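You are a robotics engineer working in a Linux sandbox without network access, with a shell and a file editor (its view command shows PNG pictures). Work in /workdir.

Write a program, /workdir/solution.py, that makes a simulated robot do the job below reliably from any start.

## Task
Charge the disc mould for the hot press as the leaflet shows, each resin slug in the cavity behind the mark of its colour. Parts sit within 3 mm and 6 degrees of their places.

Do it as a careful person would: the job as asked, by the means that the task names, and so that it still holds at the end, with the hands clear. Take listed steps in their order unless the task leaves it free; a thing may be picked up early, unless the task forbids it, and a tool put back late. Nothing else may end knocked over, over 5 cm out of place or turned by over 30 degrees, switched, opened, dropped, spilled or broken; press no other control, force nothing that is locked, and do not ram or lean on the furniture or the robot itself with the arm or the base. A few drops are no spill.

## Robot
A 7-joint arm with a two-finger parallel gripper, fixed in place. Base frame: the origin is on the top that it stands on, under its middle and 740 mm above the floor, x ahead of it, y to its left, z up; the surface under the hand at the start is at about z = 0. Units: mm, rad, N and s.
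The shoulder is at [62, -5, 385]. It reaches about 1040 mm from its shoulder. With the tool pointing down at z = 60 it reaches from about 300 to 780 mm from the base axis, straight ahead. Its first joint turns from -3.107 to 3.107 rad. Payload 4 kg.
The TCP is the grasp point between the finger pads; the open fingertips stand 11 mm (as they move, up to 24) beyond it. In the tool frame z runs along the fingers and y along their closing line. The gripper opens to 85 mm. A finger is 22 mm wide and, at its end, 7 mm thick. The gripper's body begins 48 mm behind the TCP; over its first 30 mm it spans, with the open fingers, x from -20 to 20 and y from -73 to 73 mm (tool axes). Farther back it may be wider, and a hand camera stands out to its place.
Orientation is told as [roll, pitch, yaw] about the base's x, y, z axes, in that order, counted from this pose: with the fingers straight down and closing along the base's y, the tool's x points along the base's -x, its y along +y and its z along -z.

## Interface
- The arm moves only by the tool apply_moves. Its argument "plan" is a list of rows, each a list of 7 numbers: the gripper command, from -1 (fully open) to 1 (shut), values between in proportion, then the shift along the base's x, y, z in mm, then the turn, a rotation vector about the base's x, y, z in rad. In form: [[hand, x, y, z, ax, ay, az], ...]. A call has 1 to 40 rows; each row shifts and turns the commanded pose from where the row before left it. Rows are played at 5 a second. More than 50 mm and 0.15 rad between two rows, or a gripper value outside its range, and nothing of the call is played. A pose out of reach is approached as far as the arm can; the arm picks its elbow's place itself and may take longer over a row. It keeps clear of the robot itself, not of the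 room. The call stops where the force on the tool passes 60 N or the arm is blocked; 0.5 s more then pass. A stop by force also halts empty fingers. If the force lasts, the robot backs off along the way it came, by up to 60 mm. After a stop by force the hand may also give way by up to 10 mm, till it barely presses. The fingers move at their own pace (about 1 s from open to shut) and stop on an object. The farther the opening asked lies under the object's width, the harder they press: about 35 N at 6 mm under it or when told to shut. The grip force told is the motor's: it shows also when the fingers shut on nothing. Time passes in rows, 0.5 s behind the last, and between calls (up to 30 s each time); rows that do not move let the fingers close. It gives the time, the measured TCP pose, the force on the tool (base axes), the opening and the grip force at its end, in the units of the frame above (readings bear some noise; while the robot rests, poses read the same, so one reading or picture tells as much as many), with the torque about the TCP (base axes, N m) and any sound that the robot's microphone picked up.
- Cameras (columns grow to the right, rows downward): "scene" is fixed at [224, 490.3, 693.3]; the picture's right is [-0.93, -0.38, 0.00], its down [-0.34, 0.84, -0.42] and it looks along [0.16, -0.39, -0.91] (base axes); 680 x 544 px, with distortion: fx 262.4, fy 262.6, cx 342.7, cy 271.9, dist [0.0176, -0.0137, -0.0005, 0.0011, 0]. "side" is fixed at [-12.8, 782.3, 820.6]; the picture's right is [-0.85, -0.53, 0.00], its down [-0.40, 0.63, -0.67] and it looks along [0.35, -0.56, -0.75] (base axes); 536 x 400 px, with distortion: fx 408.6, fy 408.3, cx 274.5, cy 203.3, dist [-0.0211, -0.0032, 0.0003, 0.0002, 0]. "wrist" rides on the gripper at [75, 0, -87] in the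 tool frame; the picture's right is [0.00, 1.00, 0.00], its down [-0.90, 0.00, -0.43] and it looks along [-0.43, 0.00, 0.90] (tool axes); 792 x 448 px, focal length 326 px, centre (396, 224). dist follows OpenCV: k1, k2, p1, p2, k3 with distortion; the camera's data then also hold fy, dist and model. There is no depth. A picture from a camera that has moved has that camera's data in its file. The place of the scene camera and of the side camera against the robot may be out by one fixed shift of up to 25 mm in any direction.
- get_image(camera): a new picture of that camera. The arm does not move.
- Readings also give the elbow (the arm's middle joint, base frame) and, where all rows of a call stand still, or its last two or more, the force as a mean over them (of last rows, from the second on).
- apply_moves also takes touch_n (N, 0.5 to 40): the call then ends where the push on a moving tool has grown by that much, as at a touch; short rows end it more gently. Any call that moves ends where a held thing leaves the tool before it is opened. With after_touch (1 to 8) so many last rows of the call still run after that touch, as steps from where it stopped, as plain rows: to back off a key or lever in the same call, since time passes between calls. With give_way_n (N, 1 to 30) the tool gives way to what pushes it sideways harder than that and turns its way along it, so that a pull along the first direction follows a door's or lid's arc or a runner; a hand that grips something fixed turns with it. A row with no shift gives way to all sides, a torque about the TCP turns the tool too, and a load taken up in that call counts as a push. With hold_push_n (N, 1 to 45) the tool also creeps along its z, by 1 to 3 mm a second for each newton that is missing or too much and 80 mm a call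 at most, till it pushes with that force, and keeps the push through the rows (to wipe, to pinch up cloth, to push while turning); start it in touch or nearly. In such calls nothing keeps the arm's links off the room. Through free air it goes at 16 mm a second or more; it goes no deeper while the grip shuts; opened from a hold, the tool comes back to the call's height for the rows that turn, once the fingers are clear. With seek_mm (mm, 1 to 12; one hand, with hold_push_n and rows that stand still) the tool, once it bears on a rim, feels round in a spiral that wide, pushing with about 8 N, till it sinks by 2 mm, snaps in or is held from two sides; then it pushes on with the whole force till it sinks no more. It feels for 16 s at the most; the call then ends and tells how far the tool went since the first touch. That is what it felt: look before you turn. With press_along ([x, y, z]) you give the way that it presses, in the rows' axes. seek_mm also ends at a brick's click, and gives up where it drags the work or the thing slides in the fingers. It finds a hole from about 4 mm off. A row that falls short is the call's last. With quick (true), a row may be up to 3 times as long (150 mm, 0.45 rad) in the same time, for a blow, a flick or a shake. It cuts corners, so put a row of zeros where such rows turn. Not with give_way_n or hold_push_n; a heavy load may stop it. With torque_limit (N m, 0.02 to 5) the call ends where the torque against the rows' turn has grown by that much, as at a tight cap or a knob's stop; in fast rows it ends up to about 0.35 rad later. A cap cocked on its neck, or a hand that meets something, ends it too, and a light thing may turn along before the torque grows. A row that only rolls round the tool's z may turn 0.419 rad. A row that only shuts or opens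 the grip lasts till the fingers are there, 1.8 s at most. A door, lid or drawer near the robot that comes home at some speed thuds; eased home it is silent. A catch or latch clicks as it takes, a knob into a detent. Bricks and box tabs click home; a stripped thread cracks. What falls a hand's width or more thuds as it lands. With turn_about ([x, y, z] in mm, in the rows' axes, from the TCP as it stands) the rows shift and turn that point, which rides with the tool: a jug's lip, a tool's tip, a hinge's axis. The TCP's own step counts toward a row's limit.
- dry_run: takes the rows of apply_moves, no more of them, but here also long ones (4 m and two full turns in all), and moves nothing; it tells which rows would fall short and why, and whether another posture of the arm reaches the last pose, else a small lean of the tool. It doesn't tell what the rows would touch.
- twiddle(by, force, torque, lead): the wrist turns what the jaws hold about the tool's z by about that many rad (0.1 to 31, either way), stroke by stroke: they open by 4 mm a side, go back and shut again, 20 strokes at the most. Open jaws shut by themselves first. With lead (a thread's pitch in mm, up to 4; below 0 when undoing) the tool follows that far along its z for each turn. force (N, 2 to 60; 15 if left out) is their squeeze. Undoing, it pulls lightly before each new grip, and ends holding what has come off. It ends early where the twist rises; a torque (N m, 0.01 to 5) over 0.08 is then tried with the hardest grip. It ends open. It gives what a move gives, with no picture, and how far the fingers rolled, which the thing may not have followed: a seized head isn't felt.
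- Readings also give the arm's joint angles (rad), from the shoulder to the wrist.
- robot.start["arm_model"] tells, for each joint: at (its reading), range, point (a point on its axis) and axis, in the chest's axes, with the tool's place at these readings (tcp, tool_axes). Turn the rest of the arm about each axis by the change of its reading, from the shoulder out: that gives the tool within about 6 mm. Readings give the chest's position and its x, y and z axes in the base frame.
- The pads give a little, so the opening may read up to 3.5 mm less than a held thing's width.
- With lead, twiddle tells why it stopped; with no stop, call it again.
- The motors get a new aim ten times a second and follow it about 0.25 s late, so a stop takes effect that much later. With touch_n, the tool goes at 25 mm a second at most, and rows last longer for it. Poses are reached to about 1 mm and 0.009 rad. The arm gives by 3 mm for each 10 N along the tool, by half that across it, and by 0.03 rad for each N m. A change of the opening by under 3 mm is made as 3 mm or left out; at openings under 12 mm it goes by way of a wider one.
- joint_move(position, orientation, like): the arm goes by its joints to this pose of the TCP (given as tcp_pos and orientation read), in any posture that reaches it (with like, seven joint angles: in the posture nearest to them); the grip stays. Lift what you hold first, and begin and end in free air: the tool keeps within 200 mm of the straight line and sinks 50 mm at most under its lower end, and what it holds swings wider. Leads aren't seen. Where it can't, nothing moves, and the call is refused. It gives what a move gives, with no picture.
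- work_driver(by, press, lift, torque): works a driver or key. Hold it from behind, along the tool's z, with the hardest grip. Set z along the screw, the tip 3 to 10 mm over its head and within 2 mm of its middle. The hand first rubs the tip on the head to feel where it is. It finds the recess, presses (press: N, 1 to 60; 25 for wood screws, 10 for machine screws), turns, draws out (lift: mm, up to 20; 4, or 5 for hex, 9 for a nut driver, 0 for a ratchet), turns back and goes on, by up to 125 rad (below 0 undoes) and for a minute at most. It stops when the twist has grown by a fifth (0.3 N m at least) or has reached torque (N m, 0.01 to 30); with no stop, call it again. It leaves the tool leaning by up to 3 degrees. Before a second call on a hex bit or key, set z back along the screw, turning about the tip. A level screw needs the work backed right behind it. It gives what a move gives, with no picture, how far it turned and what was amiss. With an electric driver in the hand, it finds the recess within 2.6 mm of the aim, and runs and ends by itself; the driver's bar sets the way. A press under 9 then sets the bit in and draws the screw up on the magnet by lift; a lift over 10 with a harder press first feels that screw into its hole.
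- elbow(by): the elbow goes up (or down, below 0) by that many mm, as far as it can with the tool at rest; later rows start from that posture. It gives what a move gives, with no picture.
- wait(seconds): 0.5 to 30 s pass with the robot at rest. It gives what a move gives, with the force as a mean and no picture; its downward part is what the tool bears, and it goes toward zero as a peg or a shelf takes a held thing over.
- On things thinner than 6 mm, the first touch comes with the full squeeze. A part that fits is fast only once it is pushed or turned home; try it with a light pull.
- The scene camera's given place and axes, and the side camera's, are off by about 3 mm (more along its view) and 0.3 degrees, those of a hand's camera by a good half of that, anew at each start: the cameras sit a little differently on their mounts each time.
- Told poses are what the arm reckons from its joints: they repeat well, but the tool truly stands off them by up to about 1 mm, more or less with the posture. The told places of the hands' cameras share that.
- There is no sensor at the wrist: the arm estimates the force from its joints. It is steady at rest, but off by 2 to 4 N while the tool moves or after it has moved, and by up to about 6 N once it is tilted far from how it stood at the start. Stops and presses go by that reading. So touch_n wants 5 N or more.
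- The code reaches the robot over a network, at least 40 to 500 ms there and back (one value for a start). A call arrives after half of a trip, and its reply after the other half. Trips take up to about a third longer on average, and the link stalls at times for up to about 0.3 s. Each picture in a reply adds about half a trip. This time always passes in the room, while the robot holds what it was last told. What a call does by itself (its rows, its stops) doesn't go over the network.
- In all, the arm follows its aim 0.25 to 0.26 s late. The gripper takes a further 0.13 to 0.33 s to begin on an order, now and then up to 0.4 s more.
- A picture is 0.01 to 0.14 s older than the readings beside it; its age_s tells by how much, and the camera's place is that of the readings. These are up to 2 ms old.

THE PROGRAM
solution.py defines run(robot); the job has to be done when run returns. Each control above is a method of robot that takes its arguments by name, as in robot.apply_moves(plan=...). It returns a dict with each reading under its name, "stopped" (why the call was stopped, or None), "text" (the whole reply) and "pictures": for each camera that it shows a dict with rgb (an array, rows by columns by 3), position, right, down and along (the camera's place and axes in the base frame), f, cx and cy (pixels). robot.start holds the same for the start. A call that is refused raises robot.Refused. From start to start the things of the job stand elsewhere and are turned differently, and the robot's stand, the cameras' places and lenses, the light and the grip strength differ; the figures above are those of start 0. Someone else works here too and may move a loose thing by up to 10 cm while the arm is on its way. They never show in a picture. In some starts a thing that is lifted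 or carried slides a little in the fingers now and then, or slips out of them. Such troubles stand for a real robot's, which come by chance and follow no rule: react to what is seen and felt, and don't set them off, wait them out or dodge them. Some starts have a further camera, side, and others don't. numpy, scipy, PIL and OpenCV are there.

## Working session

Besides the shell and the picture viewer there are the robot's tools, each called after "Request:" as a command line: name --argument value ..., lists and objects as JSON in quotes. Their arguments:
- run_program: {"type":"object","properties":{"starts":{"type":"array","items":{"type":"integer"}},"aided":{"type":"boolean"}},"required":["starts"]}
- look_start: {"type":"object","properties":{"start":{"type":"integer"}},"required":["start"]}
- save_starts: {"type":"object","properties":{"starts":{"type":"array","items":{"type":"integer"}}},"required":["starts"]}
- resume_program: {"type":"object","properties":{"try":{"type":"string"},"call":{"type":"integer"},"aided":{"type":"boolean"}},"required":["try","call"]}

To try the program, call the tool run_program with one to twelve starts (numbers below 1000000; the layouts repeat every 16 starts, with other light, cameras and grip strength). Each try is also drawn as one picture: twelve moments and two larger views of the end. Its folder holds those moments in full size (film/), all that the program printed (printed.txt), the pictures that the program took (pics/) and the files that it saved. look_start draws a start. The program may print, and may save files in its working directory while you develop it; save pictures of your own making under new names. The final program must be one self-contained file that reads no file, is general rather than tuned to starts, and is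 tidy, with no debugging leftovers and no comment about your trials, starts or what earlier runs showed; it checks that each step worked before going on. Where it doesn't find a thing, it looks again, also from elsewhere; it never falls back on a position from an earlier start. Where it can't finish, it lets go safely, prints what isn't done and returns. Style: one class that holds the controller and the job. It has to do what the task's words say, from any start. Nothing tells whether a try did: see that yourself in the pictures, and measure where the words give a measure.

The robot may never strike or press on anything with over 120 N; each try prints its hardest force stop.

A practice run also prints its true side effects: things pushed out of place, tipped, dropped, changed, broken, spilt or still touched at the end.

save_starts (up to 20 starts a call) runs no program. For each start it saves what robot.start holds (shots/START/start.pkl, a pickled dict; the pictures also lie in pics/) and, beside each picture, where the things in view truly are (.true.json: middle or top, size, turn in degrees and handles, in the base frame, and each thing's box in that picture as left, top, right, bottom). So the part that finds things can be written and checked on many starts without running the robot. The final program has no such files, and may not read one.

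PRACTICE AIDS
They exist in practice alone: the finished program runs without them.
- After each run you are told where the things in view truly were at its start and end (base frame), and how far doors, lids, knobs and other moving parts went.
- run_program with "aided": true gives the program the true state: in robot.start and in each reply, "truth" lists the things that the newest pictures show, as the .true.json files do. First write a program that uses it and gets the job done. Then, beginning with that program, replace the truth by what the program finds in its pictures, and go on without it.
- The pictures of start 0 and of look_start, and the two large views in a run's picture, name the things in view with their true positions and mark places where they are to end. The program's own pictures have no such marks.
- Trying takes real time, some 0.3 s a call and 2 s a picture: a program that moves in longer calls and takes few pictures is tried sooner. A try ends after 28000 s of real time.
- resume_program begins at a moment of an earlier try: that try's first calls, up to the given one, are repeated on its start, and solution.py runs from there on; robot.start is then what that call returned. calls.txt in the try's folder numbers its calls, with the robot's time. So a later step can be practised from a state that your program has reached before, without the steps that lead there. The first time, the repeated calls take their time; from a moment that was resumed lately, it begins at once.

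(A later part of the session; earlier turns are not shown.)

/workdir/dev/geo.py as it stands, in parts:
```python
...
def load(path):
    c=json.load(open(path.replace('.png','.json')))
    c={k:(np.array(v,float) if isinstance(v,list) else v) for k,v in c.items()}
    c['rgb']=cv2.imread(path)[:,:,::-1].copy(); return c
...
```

```bash
cd /workdir; ls; ls dev data runs; cat dev/base.py; cat dev/geo.py; cat solution.py
```

```text
data
dev
pics
runs
shots
solution.py
start0
data:
16.pkl
17.pkl
18.pkl
19.pkl
20.pkl
21.pkl
22.pkl
23.pkl
24.pkl
25.pkl
26.pkl
27.pkl
28.pkl
29.pkl
30.pkl
31.pkl

dev:
base.py
geo.py

runs:
002_start12
003_start0
004_start0
005_start1
006_start2
007_start16
007_start17
007_start18
007_start19
007_start20
007_start21
007_start22
007_start23
008_start24
008_start25
008_start26
008_start27
008_start28
008_start29
008_start30
008_start31
import numpy as np, pickle, time
from scipy.spatial.transform import Rotation as Rot
R0=np.diag([-1.,1.,-1.])
def rpy(r=0,p=0,y=0): return Rot.from_euler('xyz',[r,p,y]).as_matrix()@R0
class B:
    def __init__(s,robot):
        s.r=robot; s.last=robot.start; s.grip=-1; s.n=0
    @property
    def pos(s): return np.array(s.last['tcp_pos'],float)
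    @property
    def R(s): return rpy(*s.last['orientation'])
    def log(s,tag=''):
        l=s.last
        print(tag,l['clock'],l['tcp_pos'],l['orientation'],'F',l['ft_force'],'T',l['torque'],'w',l['grip_width'],l['grip_force'],l['stopped'],list(l['pictures']) if l.get('pictures') else '', l['joint angles'])
    def go(s,p,R=None,step=40,**kw):
        p=np.array(p,float); R=s.R if R is None else R
        d=p-s.pos; w=Rot.from_matrix(R@s.R.T).as_rotvec()
        n=int(max(1,np.ceil(np.linalg.norm(d)/step),np.ceil(np.linalg.norm(w)/0.13)))
        s.last=s.r.apply_moves(plan=[[s.grip,*(d/n),*(w/n)]]*n,**kw); s.log('go'); return s.last
    def hand(s,g,n=1):
        s.grip=g; s.last=s.r.apply_moves(plan=[[g,0,0,0,0,0,0]]*n); s.log('hand')
    def snap(s,cam='wrist'):
        r=s.r.get_image(camera=cam); pickle.dump(r,open(f'snap{s.n:02d}.pkl','wb')); s.n+=1; return r
    def fk(s,q):
        m=s.r.start['arm_model']; T=np.eye(4); pts=[];ax=[]
        for a,p,q0,qq in zip(m['axis'],m['point'],m['at'],q):
            a=np.array(a)/np.linalg.norm(a);p=np.array(p)
            pts.append(T[:3,:3]@p+T[:3,3]); ax.append(T[:3,:3]@a)
            M=np.eye(4); M[:3,:3]=Rot.from_rotvec(a*(qq-q0)).as_matrix(); M[:3,3]=p-M[:3,:3]@p; T=T@M
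        c=np.array(s.r.start['chest position'])
        return T[:3,:3]@np.array(m['tcp'])+T[:3,3]+c, T[:3,:3]@np.array(m['tool_axes']).T, np.array(pts)+c, np.array(ax)
    def ik(s,p,R):
        az=np.arctan2(p[1],p[0]-60); yaw=np.arctan2(-R[1,0],-R[0,0])
        q=np.array([az,0.5,0,1.7,0,0.95,(yaw-az)%(2*np.pi)-np.pi])
        for i in range(60):
            pp,RR,pts,ax=s.fk(q)
            e=np.r_[(p-pp)/300,Rot.from_matrix(R@RR.T).as_rotvec(),-q[2]*0.3]
            J=np.vstack([np.cross(ax,pp-pts).T/300,ax.T,[0,0,.3,0,0,0,0]])
            q+=np.clip(np.linalg.solve(J.T@J+1e-4*np.eye(7),J.T@e),-.3,.3)
        return q
    def jm(s,p,R):
        p=np.array(p,float); q=s.ik(p,R)
        s.last=s.r.joint_move(position=p.tolist(),orientation=Rot.from_matrix(R@R0).as_euler('xyz').tolist(),like=q.tolist()); s.log('jm %s'%np.round(q,2))
    def fine(s,p,R=None,n=2):
        for i in range(n): s.go(p,R)
    def width(s,w,n=1): s.hand(1-2*w/85,n)
    def truth(s,name):
        return [t for t in s.last['truth'] if name in t['name']]
import numpy as np, json, cv2, pickle
def load(path):
    c=json.load(open(path.replace('.png','.json')))
    c={k:(np.array(v,float) if isinstance(v,list) else v) for k,v in c.items()}
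    c['rgb']=cv2.imread(path)[:,:,::-1].copy(); return c
def proj(c,P):
    P=np.asarray(P,float)-c['position']; x=P@c['right'];y=P@c['down'];z=P@c['along']
    x,y=x/z,y/z
    if 'dist' in c:
        k1,k2,p1,p2,k3=c['dist']; r=x*x+y*y; g=1+k1*r+k2*r*r+k3*r**3
        x,y=x*g+2*p1*x*y+p2*(r+2*x*x),y*g+p1*(r+2*y*y)+2*p2*x*y
    return np.stack([c['cx']+c['f']*x,c['cy']+c.get('fy',c['f'])*y],-1)
def ortho(c,ctr,z,half,res=0.25):
    xs=np.arange(half[0],-half[0],-res)+ctr[0]; ys=np.arange(half[1],-half[1],-res)+ctr[1]
    X,Y=np.meshgrid(xs,ys,indexing='ij'); uv=proj(c,np.stack([X,Y,np.full_like(X,z)],-1)).astype(np.float32)
    return cv2.remap(c['rgb'],uv[...,0],uv[...,1],cv2.INTER_CUBIC)
def grid(im,ctr,half,res=0.25,step=10):
    im=im.copy()
    for a in range(int(np.ceil((ctr[0]-half[0])/step))*step,int(ctr[0]+half[0]),step):
        r=int(round((ctr[0]+half[0]-a)/res)); cv2.line(im,(0,r),(14,r),(255,0,255),1); cv2.putText(im,str(a),(15,r+4),0,0.35,(255,0,255))
    for a in range(int(np.ceil((ctr[1]-half[1])/step))*step,int(ctr[1]+half[1]),step):
        r=int(round((ctr[1]+half[1]-a)/res)); cv2.line(im,(r,0),(r,14),(255,0,255),1); cv2.putText(im,str(a),(r-10,25),0,0.35,(255,0,255))
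    return im
def save(p,im): cv2.imwrite(p,im[:,:,::-1])
def ray(c,uv):
    d=c['along']+c['right']*(uv[0]-c['cx'])/c['f']+c['down']*(uv[1]-c['cy'])/c['f']; return d/np.linalg.norm(d)
def tri(obs):
    A=np.zeros((3,3));b=np.zeros(3)
    for c,uv in obs:
        d=ray(c,uv);M=np.eye(3)-np.outer(d,d);A+=M;b+=M@c['position']
    return np.linalg.solve(A,b)
def onz(c,uv,z):
    d=ray(c,uv); return c['position']+d*(z-c['position'][2])/d[2]
import numpy as np, pickle, time
from scipy.spatial.transform import Rotation as Rot
R0=np.diag([-1.,1.,-1.])
def rpy(r=0,p=0,y=0): return Rot.from_euler('xyz',[r,p,y]).as_matrix()@R0
class B:
    def __init__(s,robot):
        s.r=robot; s.last=robot.start; s.grip=-1; s.n=0
    @property
    def pos(s): return np.array(s.last['tcp_pos'],float)
    @property
    def R(s): return rpy(*s.last['orientation'])
    def log(s,tag=''):
        l=s.last
        print(tag,l['clock'],l['tcp_pos'],l['orientation'],'F',l['ft_force'],'T',l['torque'],'w',l['grip_width'],l['grip_force'],l['stopped'],list(l['pictures']) if l.get('pictures') else '', l['joint angles'])
    def go(s,p,R=None,step=40,**kw):
        p=np.array(p,float); R=s.R if R is None else R
        d=p-s.pos; w=Rot.from_matrix(R@s.R.T).as_rotvec()
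        n=int(max(1,np.ceil(np.linalg.norm(d)/step),np.ceil(np.linalg.norm(w)/0.13)))
        s.last=s.r.apply_moves(plan=[[s.grip,*(d/n),*(w/n)]]*n,**kw); s.log('go'); return s.last
    def hand(s,g,n=1):
        s.grip=g; s.last=s.r.apply_moves(plan=[[g,0,0,0,0,0,0]]*n); s.log('hand')
    def snap(s,cam='wrist'):
        r=s.r.get_image(camera=cam); pickle.dump(r,open(f'snap{s.n:02d}.pkl','wb')); s.n+=1; return r
    def fk(s,q):
        m=s.r.start['arm_model']; T=np.eye(4); pts=[];ax=[]
        for a,p,q0,qq in zip(m['axis'],m['point'],m['at'],q):
            a=np.array(a)/np.linalg.norm(a);p=np.array(p)
            pts.append(T[:3,:3]@p+T[:3,3]); ax.append(T[:3,:3]@a)
            M=np.eye(4); M[:3,:3]=Rot.from_rotvec(a*(qq-q0)).as_matrix(); M[:3,3]=p-M[:3,:3]@p; T=T@M
        c=np.array(s.r.start['chest position'])
        return T[:3,:3]@np.array(m['tcp'])+T[:3,3]+c, T[:3,:3]@np.array(m['tool_axes']).T, np.array(pts)+c, np.array(ax)
    def ik(s,p,R):
        az=np.arctan2(p[1],p[0]-60); yaw=np.arctan2(-R[1,0],-R[0,0])
        q=np.array([az,0.5,0,1.7,0,0.95,(yaw-az)%(2*np.pi)-np.pi])
        for i in range(60):
            pp,RR,pts,ax=s.fk(q)
            e=np.r_[(p-pp)/300,Rot.from_matrix(R@RR.T).as_rotvec(),-q[2]*0.3]
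            J=np.vstack([np.cross(ax,pp-pts).T/300,ax.T,[0,0,.3,0,0,0,0]])
            q+=np.clip(np.linalg.solve(J.T@J+1e-4*np.eye(7),J.T@e),-.3,.3)
        return q
    def jm(s,p,R):
        p=np.array(p,float); q=s.ik(p,R)
        s.last=s.r.joint_move(position=p.tolist(),orientation=Rot.from_matrix(R@R0).as_euler('xyz').tolist(),like=q.tolist()); s.log('jm %s'%np.round(q,2))
    def fine(s,p,R=None,n=2):
        for i in range(n): s.go(p,R)
    def width(s,w,n=1): s.hand(1-2*w/85,n)
    def truth(s,name):
        return [t for t in s.last['truth'] if name in t['name']]
def run(robot):
    b=B(robot); b.log=lambda *a:None
    data=[]; truth={}
    def snap(tag):
        r=robot.get_image(camera='wrist'); data.append(dict(tag=tag,pic=r['pictures']['wrist'],truth=r['truth'],width=b.last['grip_width'],tcp=b.last['tcp_pos'],ori=b.last['orientation']))
        for t in r['truth']: truth[(t['name'],*t['centre'])]=t
    b.go([b.pos[0],b.pos[1],max(370,b.pos[2])])
    h=np.pi/2
    S=[((400,150,340),2*h,0),((400,-150,310),2*h,0),((330,-130,310),-h,0),((330,150,310),-h,0),((330,400,310),-h,0),((330,580,290),-h,-0.3),((420,500,300),2*h,0),((300,420,310),h,0)]
    for i,(p,y,t) in enumerate(S):
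        R=rpy(0,t,y+0)@np.eye(3) if t==0 else Rot.from_rotvec([-t,0,0]).as_matrix()@rpy(0,0,y)
        if i==0: b.jm(p,R)
        else: b.go(p,R)
        snap('survey')
    things=[t for t in truth.values() if 'slug' in t['name'] or 'punch' in t['name']]
    things.sort(key=lambda t:-(t['tilt']>0)*2-(t['centre'][2]in(15,8))-0.5*('black' in t['name']))
    b.width(50)
    for t in things[:3]:
        c=np.array(t['centre']); az=np.arctan2(c[1],c[0]-60); rad=np.hypot(c[1],c[0]-60)
        tilt=np.arcsin(max(0,rad-670)/400); R=Rot.from_rotvec(np.array([np.sin(az),-np.cos(az),0])*tilt).as_matrix()@rpy(0,0,az-np.pi)
        b.go(c-R[:,2]*180,R); b.go(c-R[:,2]*110,R); snap(('close',t['name'],t['centre'])); b.go(c-R[:,2]*60,R); snap(('close',t['name'],t['centre'])); b.go(c-R[:,2]*180,R)
    pickle.dump(dict(views=data,truth=list(truth.values()),start={k:v for k,v in robot.start.items() if k!='pictures'}),open('data.pkl','wb'))
```

View /workdir/start0/pics/000_scene.png

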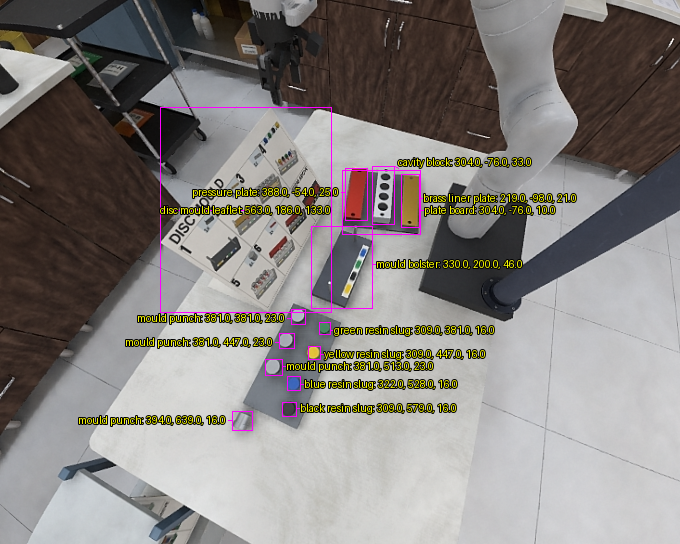

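```bash
cd /workdir; cat > dev/show.py <<'E'
import pickle,sys,cv2,numpy as np
d=pickle.load(open(f'/workdir/data/{sys.argv[1]}.pkl','rb'))
ims=[v['pic']['rgb'] for v in d['views'][:8]]
im=np.vstack([np.hstack(ims[i:i+2]) for i in range(0,8,2)])
cv2.imwrite('/tmp/a.png',im[:,:,::-1])
for t in d['truth']: print(t)
print(d['views'][0]['pic'].keys())
E
python dev/show.py 16; for i in $(seq 16 31); do python - <<E
import pickle
d=pickle.load(open('/workdir/data/$i.pkl','rb'))
print($i,' | '.join('%s %s %s %s'%(t['name'].split()[0][:3]+t['name'].split()[-1][:3],[int(x) for x in t['centre']],t.get('turn'),t['tilt'] or '') for t in d['truth'] if 'leaf' not in t['name']))
E
done
```

```text
{'name': 'mould bolster', 'centre': [330.0, 200.0, 46.0], 'size': [220.0, 100.0, 92.0], 'yaw': -90.0, 'tilt': 0, 'foot_top_z': [0.0, 92.0]}
{'name': 'brass liner plate', 'centre': [219.0, -98.0, 21.0], 'size': [202.0, 50.0, 2.0], 'yaw': -76.0, 'tilt': 0, 'foot_top_z': [20.0, 22.0]}
{'name': 'cavity block', 'centre': [304.0, -76.0, 33.0], 'size': [202.0, 50.0, 26.0], 'yaw': -76.0, 'tilt': 0, 'foot_top_z': [20.0, 46.0]}
{'name': 'pressure plate', 'centre': [388.0, -54.0, 25.0], 'size': [202.0, 50.0, 10.0], 'yaw': -76.0, 'tilt': 0, 'foot_top_z': [20.0, 30.0]}
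{'name': 'yellow resin slug', 'centre': [309.0, 447.0, 16.0], 'size': [29.0, 29.0, 16.0], 'yaw': -90.0, 'tilt': 0, 'foot_top_z': [8.0, 24.0]}
{'name': 'mould punch', 'centre': [394.0, 639.0, 16.0], 'size': [34.0, 34.0, 30.0], 'yaw': -27.0, 'tilt': 83, 'foot_top_z': [-6.0, 38.0]}
{'name': 'black resin slug', 'centre': [309.0, 579.0, 16.0], 'size': [29.0, 29.0, 16.0], 'yaw': -90.0, 'tilt': 0, 'foot_top_z': [8.0, 24.0]}
{'name': 'mould punch', 'centre': [381.0, 513.0, 23.0], 'size': [34.0, 34.0, 30.0], 'yaw': -90.0, 'tilt': 0, 'foot_top_z': [8.0, 38.0]}
{'name': 'green resin slug', 'centre': [309.0, 381.0, 16.0], 'size': [29.0, 29.0, 16.0], 'yaw': -90.0, 'tilt': 0, 'foot_top_z': [8.0, 24.0]}
{'name': 'mould punch', 'centre': [381.0, 447.0, 23.0], 'size': [34.0, 34.0, 30.0], 'yaw': -90.0, 'tilt': 0, 'foot_top_z': [8.0, 38.0]}
{'name': 'blue resin slug', 'centre': [322.0, 528.0, 16.0], 'size': [29.0, 29.0, 16.0], 'yaw': 129.0, 'tilt': 0, 'foot_top_z': [8.0, 24.0]}
{'name': 'mould punch', 'centre': [381.0, 381.0, 23.0], 'size': [34.0, 34.0, 30.0], 'yaw': -90.0, 'tilt': 0, 'foot_top_z': [8.0, 38.0]}
{'name': 'disc mould leaflet', 'centre': [563.0, 186.0, 133.0], 'size': [420.0, 193.0, 265.0], 'yaw': -90.0, 'tilt': 0, 'foot_top_z': [0.0, 265.0]}
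{'name': 'plate board', 'centre': [304.0, -76.0, 10.0], 'size': [230.0, 235.0, 20.0], 'yaw': -76.0, 'tilt': 0, 'foot_top_z': [0.0, 20.0]}
{'name': 'charge board', 'centre': [345.0, 480.0, 4.0], 'size': [260.0, 140.0, 8.0], 'yaw': -90.0, 'tilt': 0, 'foot_top_z': [0.0, 8.0]}
{'name': 'yellow resin slug', 'centre': [351.0, 420.0, 16.0], 'size': [29.0, 29.0, 16.0], 'yaw': -91.0, 'tilt': 0, 'foot_top_z': [8.0, 24.0]}
dict_keys(['position', 'right', 'down', 'along', 'f', 'cx', 'cy', 'age_s', 'rgb'])
16 moubol [330, 200, 46] None  | brapla [219, -98, 21] None  | cavblo [304, -76, 33] None  | prepla [388, -54, 25] None  | yelslu [309, 447, 16] None  | moupun [394, 639, 16] None 83 | blaslu [309, 579, 16] None  | moupun [381, 513, 23] None  | greslu [309, 381, 16] None  | moupun [381, 447, 23] None  | bluslu [322, 528, 16] None  | moupun [381, 381, 23] None  | plaboa [304, -76, 10] None  | chaboa [345, 480, 4] None  | yelslu [351, 420, 16] None 
17 moubol [280, 200, 46] None  | brapla [185, -68, 21] None  | cavblo [271, -80, 33] None  | prepla [357, -92, 25] None  | yelslu [259, 447, 16] None  | moupun [359, 629, 16] None 83 | blaslu [267, 609, 16] None  | moupun [331, 513, 23] None  | greslu [259, 381, 16] None  | moupun [331, 447, 23] None  | bluslu [259, 513, 16] None  | moupun [480, 501, 15] None  | plaboa [271, -80, 10] None  | chaboa [295, 480, 4] None 
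18 moubol [330, 200, 46] None  | brapla [208, -93, 21] None  | cavblo [295, -84, 33] None  | prepla [381, -75, 25] None  | yelslu [309, 447, 16] None  | moupun [370, 624, 19] None 20 | blaslu [309, 579, 16] None  | moupun [381, 513, 23] None  | greslu [309, 381, 16] None  | moupun [381, 447, 23] None  | bluslu [296, 511, 16] None  | moupun [504, 675, 15] None  | plaboa [295, -84, 10] None  | chaboa [345, 480, 4] None 
19 moubol [330, 250, 46] None  | brapla [228, -2, 21] None  | cavblo [315, -2, 33] None  | prepla [402, -2, 25] None  | yelslu [309, 497, 16] None  | moupun [410, 626, 23] None  | blaslu [309, 629, 16] None  | moupun [381, 563, 23] None  | greslu [309, 431, 16] None  | moupun [381, 497, 23] None  | bluslu [324, 581, 16] None  | moupun [234, 672, 15] None  | plaboa [315, -2, 10] None  | chaboa [345, 530, 4] None 
20 moubol [330, 150, 46] None  | brapla [215, -122, 21] None  | cavblo [302, -126, 33] None  | prepla [389, -130, 25] None  | yelslu [309, 397, 16] None  | moupun [311, 573, 19] None 21 | blaslu [316, 514, 16] None  | moupun [381, 463, 23] None  | greslu [309, 331, 16] None  | moupun [381, 397, 23] None  | bluslu [309, 463, 16] None  | moupun [549, 570, 15] None  | chaboa [345, 430, 4] None  | plaboa [302, -126, 10] None 
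21 moubol [330, 150, 46] None  | brapla [231, -101, 21] None  | cavblo [317, -115, 33] None  | prepla [403, -130, 25] None  | yelslu [309, 397, 16] None  | moupun [426, 576, 16] None 83 | blaslu [318, 559, 16] None  | moupun [381, 463, 23] None  | greslu [309, 331, 16] None  | moupun [381, 397, 23] None  | bluslu [305, 446, 16] None  | moupun [553, 447, 15] None  | plaboa [317, -115, 10] None  | chaboa [345, 430, 4] None 
22 moubol [280, 200, 46] None  | brapla [192, -113, 21] None  | cavblo [278, -101, 33] None  | prepla [365, -89, 25] None  | yelslu [259, 447, 16] None  | moupun [331, 579, 23] None  | blaslu [259, 579, 16] None  | moupun [331, 513, 23] None  | greslu [259, 381, 16] None  | moupun [331, 447, 23] None  | bluslu [259, 513, 16] None  | moupun [169, 493, 15] None  | plaboa [278, -101, 10] None  | chaboa [295, 480, 4] None 
23 moubol [280, 200, 46] None  | brapla [188, -113, 21] None  | cavblo [275, -126, 33] None  | prepla [361, -138, 25] None  | yelslu [259, 447, 16] None  | moupun [361, 599, 23] None  | blaslu [259, 579, 16] None  | moupun [331, 513, 23] None  | greslu [259, 381, 16] None  | moupun [331, 447, 23] None  | bluslu [259, 513, 16] None  | moupun [289, 690, 15] None  | plaboa [275, -126, 10] None  | chaboa [295, 480, 4] None 
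24 moubol [280, 200, 46] None  | brapla [186, -70, 21] None  | cavblo [272, -79, 33] None  | prepla [359, -88, 25] None  | yelslu [259, 447, 16] None  | moupun [354, 630, 15] None  | blaslu [260, 630, 8] None  | moupun [331, 513, 23] None  | greslu [259, 381, 16] None  | moupun [331, 447, 23] None  | bluslu [249, 505, 16] None  | moupun [511, 512, 15] None  | plaboa [272, -79, 10] None  | chaboa [295, 480, 4] None  | blaslu [316, 684, 8] None  | blaslu [324, 692, 8] None 
25 moubol [280, 100, 46] None  | brapla [184, -210, 21] None  | cavblo [271, -208, 33] None  | prepla [358, -206, 25] None  | yelslu [259, 347, 16] None  | moupun [331, 479, 23] None  | blaslu [264, 516, 14] None 30 | moupun [331, 413, 23] None  | greslu [259, 281, 16] None  | moupun [331, 347, 23] None  | bluslu [259, 413, 16] None  | moupun [454, 363, 15] None  | chaboa [295, 380, 4] None  | plaboa [271, -208, 10] None  | blaslu [268, 575, 8] None  | blaslu [269, 598, 8] None 
26 moubol [280, 200, 46] None  | brapla [200, -62, 21] None  | cavblo [287, -58, 33] None  | prepla [374, -55, 25] None  | yelslu [259, 447, 16] None  | moupun [365, 629, 15] None  | blaslu [261, 618, 13] None 26 | moupun [352, 500, 23] None  | greslu [259, 381, 16] None  | moupun [331, 447, 23] None  | bluslu [261, 526, 16] None  | moupun [331, 381, 23] None  | plaboa [287, -58, 10] None  | chaboa [295, 480, 4] None 
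27 moubol [330, 50, 46] None  | brapla [232, -227, 21] None  | cavblo [318, -212, 33] None  | prepla [404, -197, 25] None  | yelslu [309, 297, 16] None  | moupun [406, 446, 23] None  | blaslu [307, 456, 16] None  | moupun [381, 363, 23] None  | greslu [309, 231, 16] None  | moupun [381, 297, 23] None  | bluslu [317, 385, 16] None  | moupun [208, 399, 15] None  | chaboa [345, 330, 4] None  | plaboa [318, -212, 10] None 
28 moubol [280, 100, 46] None  | brapla [171, -174, 21] None  | cavblo [258, -164, 33] None  | prepla [344, -153, 25] None  | yelslu [259, 347, 16] None  | moupun [320, 506, 23] None  | blaslu [259, 479, 16] None  | moupun [349, 408, 23] None  | greslu [259, 281, 16] None  | moupun [331, 347, 23] None  | bluslu [259, 413, 16] None  | moupun [261, 569, 15] None  | chaboa [295, 380, 4] None  | plaboa [258, -164, 10] None 
29 moubol [330, 200, 46] None  | brapla [241, -90, 21] None  | cavblo [328, -88, 33] None  | prepla [415, -86, 25] None  | yelslu [309, 447, 16] None  | moupun [406, 626, 19] None 19 | blaslu [309, 579, 16] None  | moupun [381, 513, 23] None  | greslu [309, 381, 16] None  | moupun [381, 447, 23] None  | bluslu [309, 513, 16] None  | moupun [202, 494, 15] None  | plaboa [328, -88, 10] None  | chaboa [345, 480, 4] None 
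30 moubol [330, 200, 46] None  | brapla [239, -119, 21] None  | cavblo [326, -126, 33] None  | prepla [413, -133, 25] None  | yelslu [309, 447, 16] None  | moupun [396, 598, 23] None  | blaslu [312, 604, 16] None  | moupun [381, 513, 23] None  | greslu [309, 381, 16] None  | moupun [381, 447, 23] None  | bluslu [309, 513, 16] None  | moupun [381, 381, 23] None  | plaboa [326, -126, 10] None  | chaboa [345, 480, 4] None 
31 moubol [330, 250, 46] None  | brapla [228, 1, 21] None  | cavblo [314, -14, 33] None  | prepla [400, -29, 25] None  | yelslu [309, 497, 16] None  | moupun [394, 640, 23] None  | blaslu [309, 629, 16] None  | moupun [381, 563, 23] None  | greslu [309, 431, 16] None  | moupun [381, 497, 23] None  | bluslu [309, 563, 16] None  | moupun [381, 431, 23] None  | plaboa [314, -14, 10] None  | chaboa [345, 530, 4] None  | blaslu [335, 613, 16] None  | blaslu [353, 602, 16] None 
```

View /tmp/a.png

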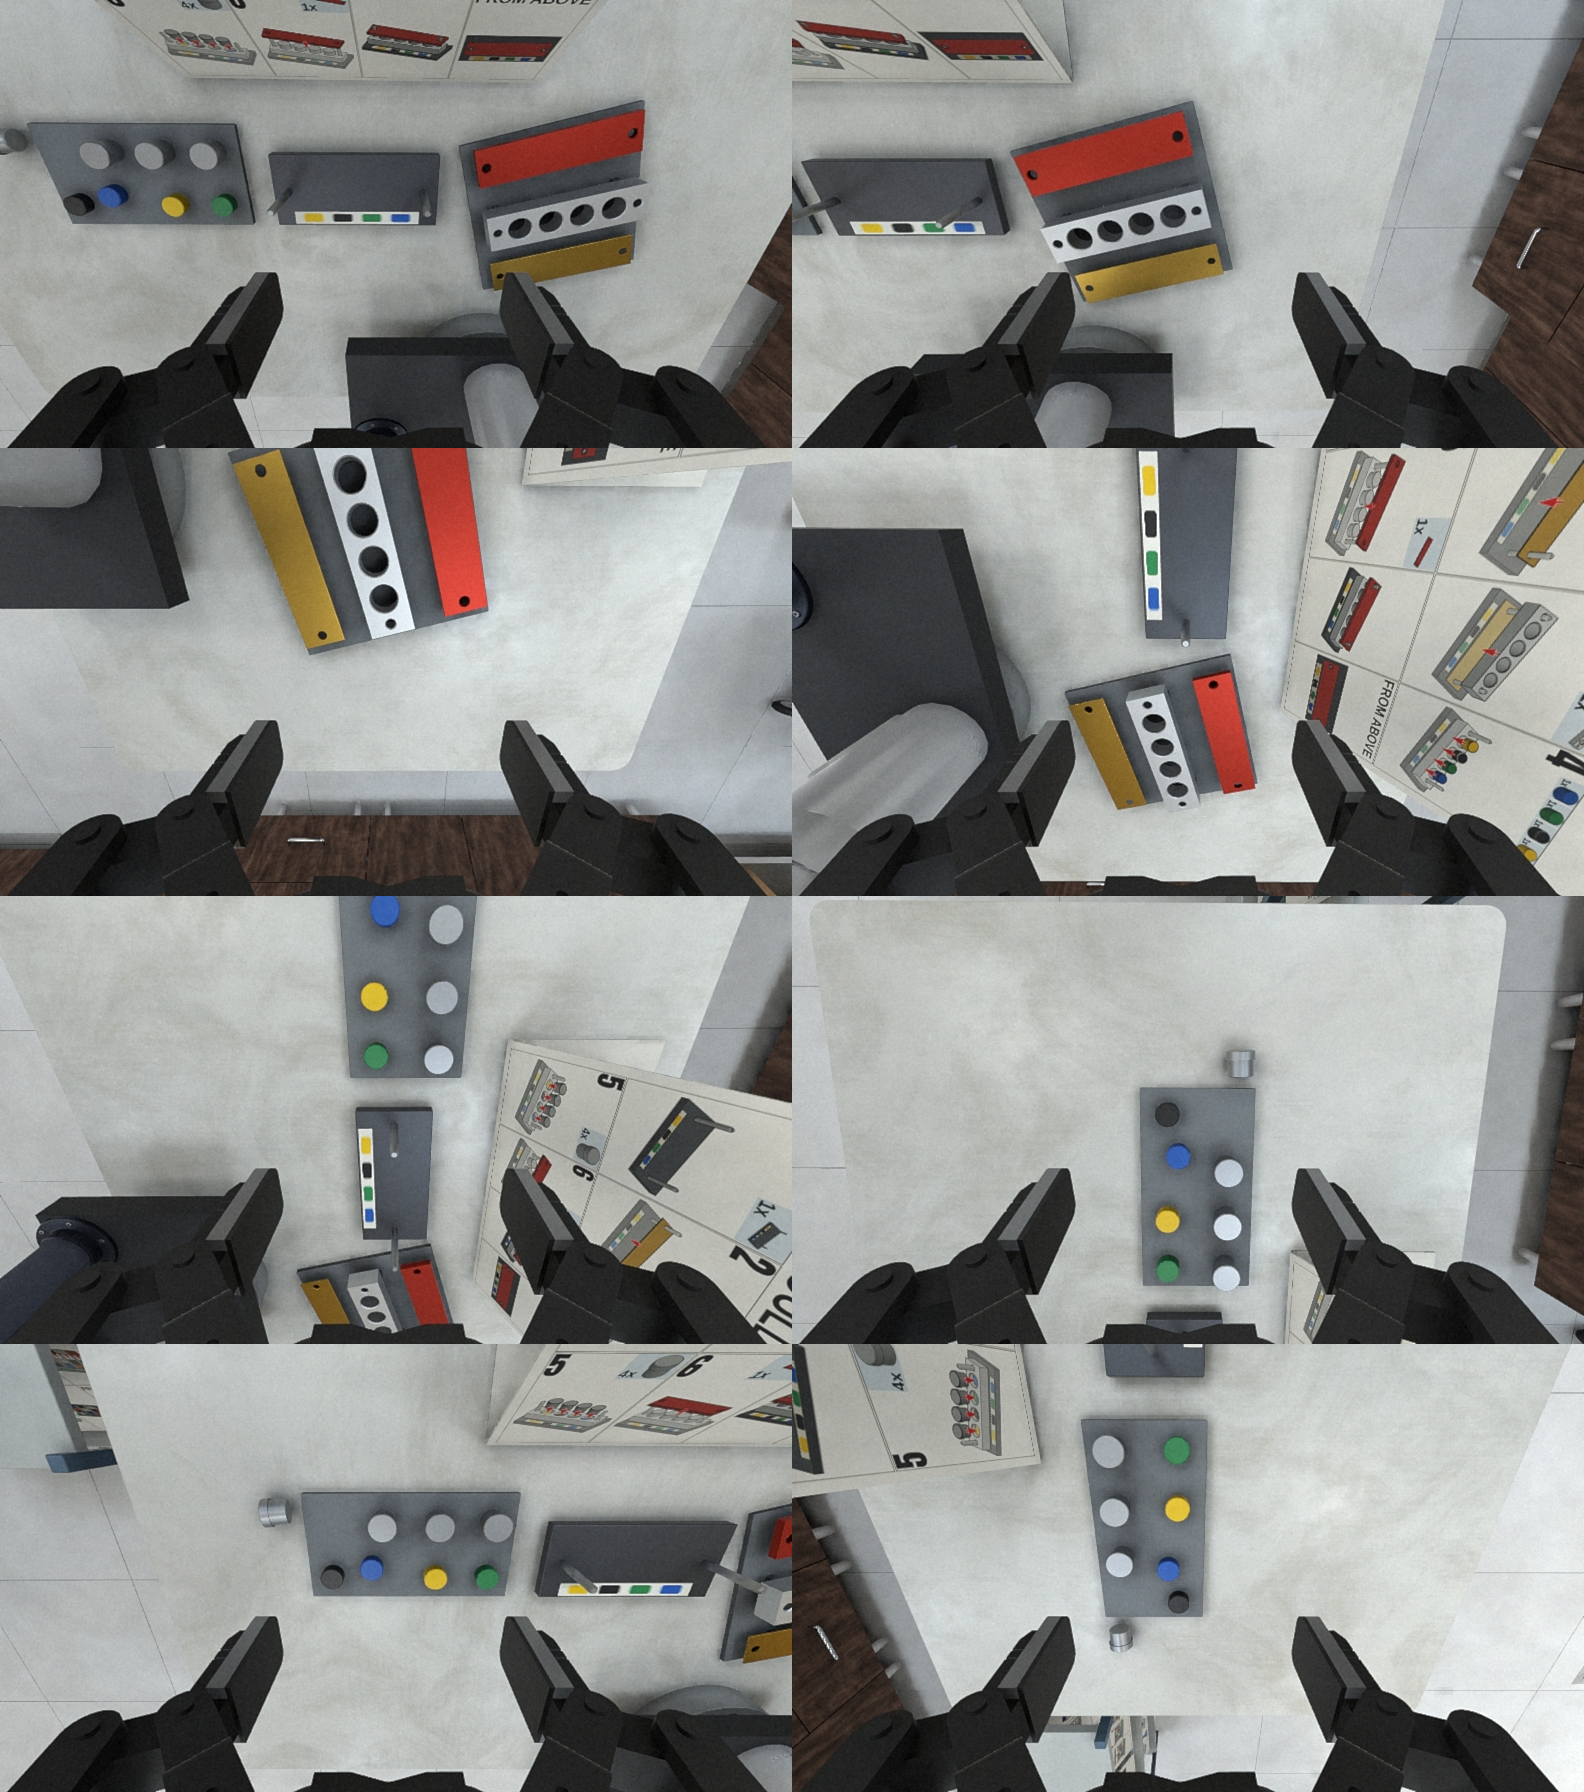

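```bash
cd /workdir; python - <<'E'
import pickle,cv2,numpy as np
ims=[]
for i in range(16,32):
    d=pickle.load(open(f'/workdir/data/{i}.pkl','rb'))
    ims.append(cv2.resize(d['views'][6]['pic']['rgb'][:300,100:700],(480,240),interpolation=cv2.INTER_AREA))
im=np.vstack([np.hstack(ims[i:i+4]) for i in range(0,16,4)])
cv2.imwrite('/tmp/a.png',im[:,:,::-1])
ims=[]
for i in (16,18,25,26,21):
    d=pickle.load(open(f'/workdir/data/{i}.pkl','rb'))
    ims.append(np.hstack([d['views'][k]['pic']['rgb'][40:340,220:570] for k in (8,9,10,11,12)]))
cv2.imwrite('/tmp/b.png',np.vstack(ims)[:,:,::-1])
E
```

```text
(no output)
```

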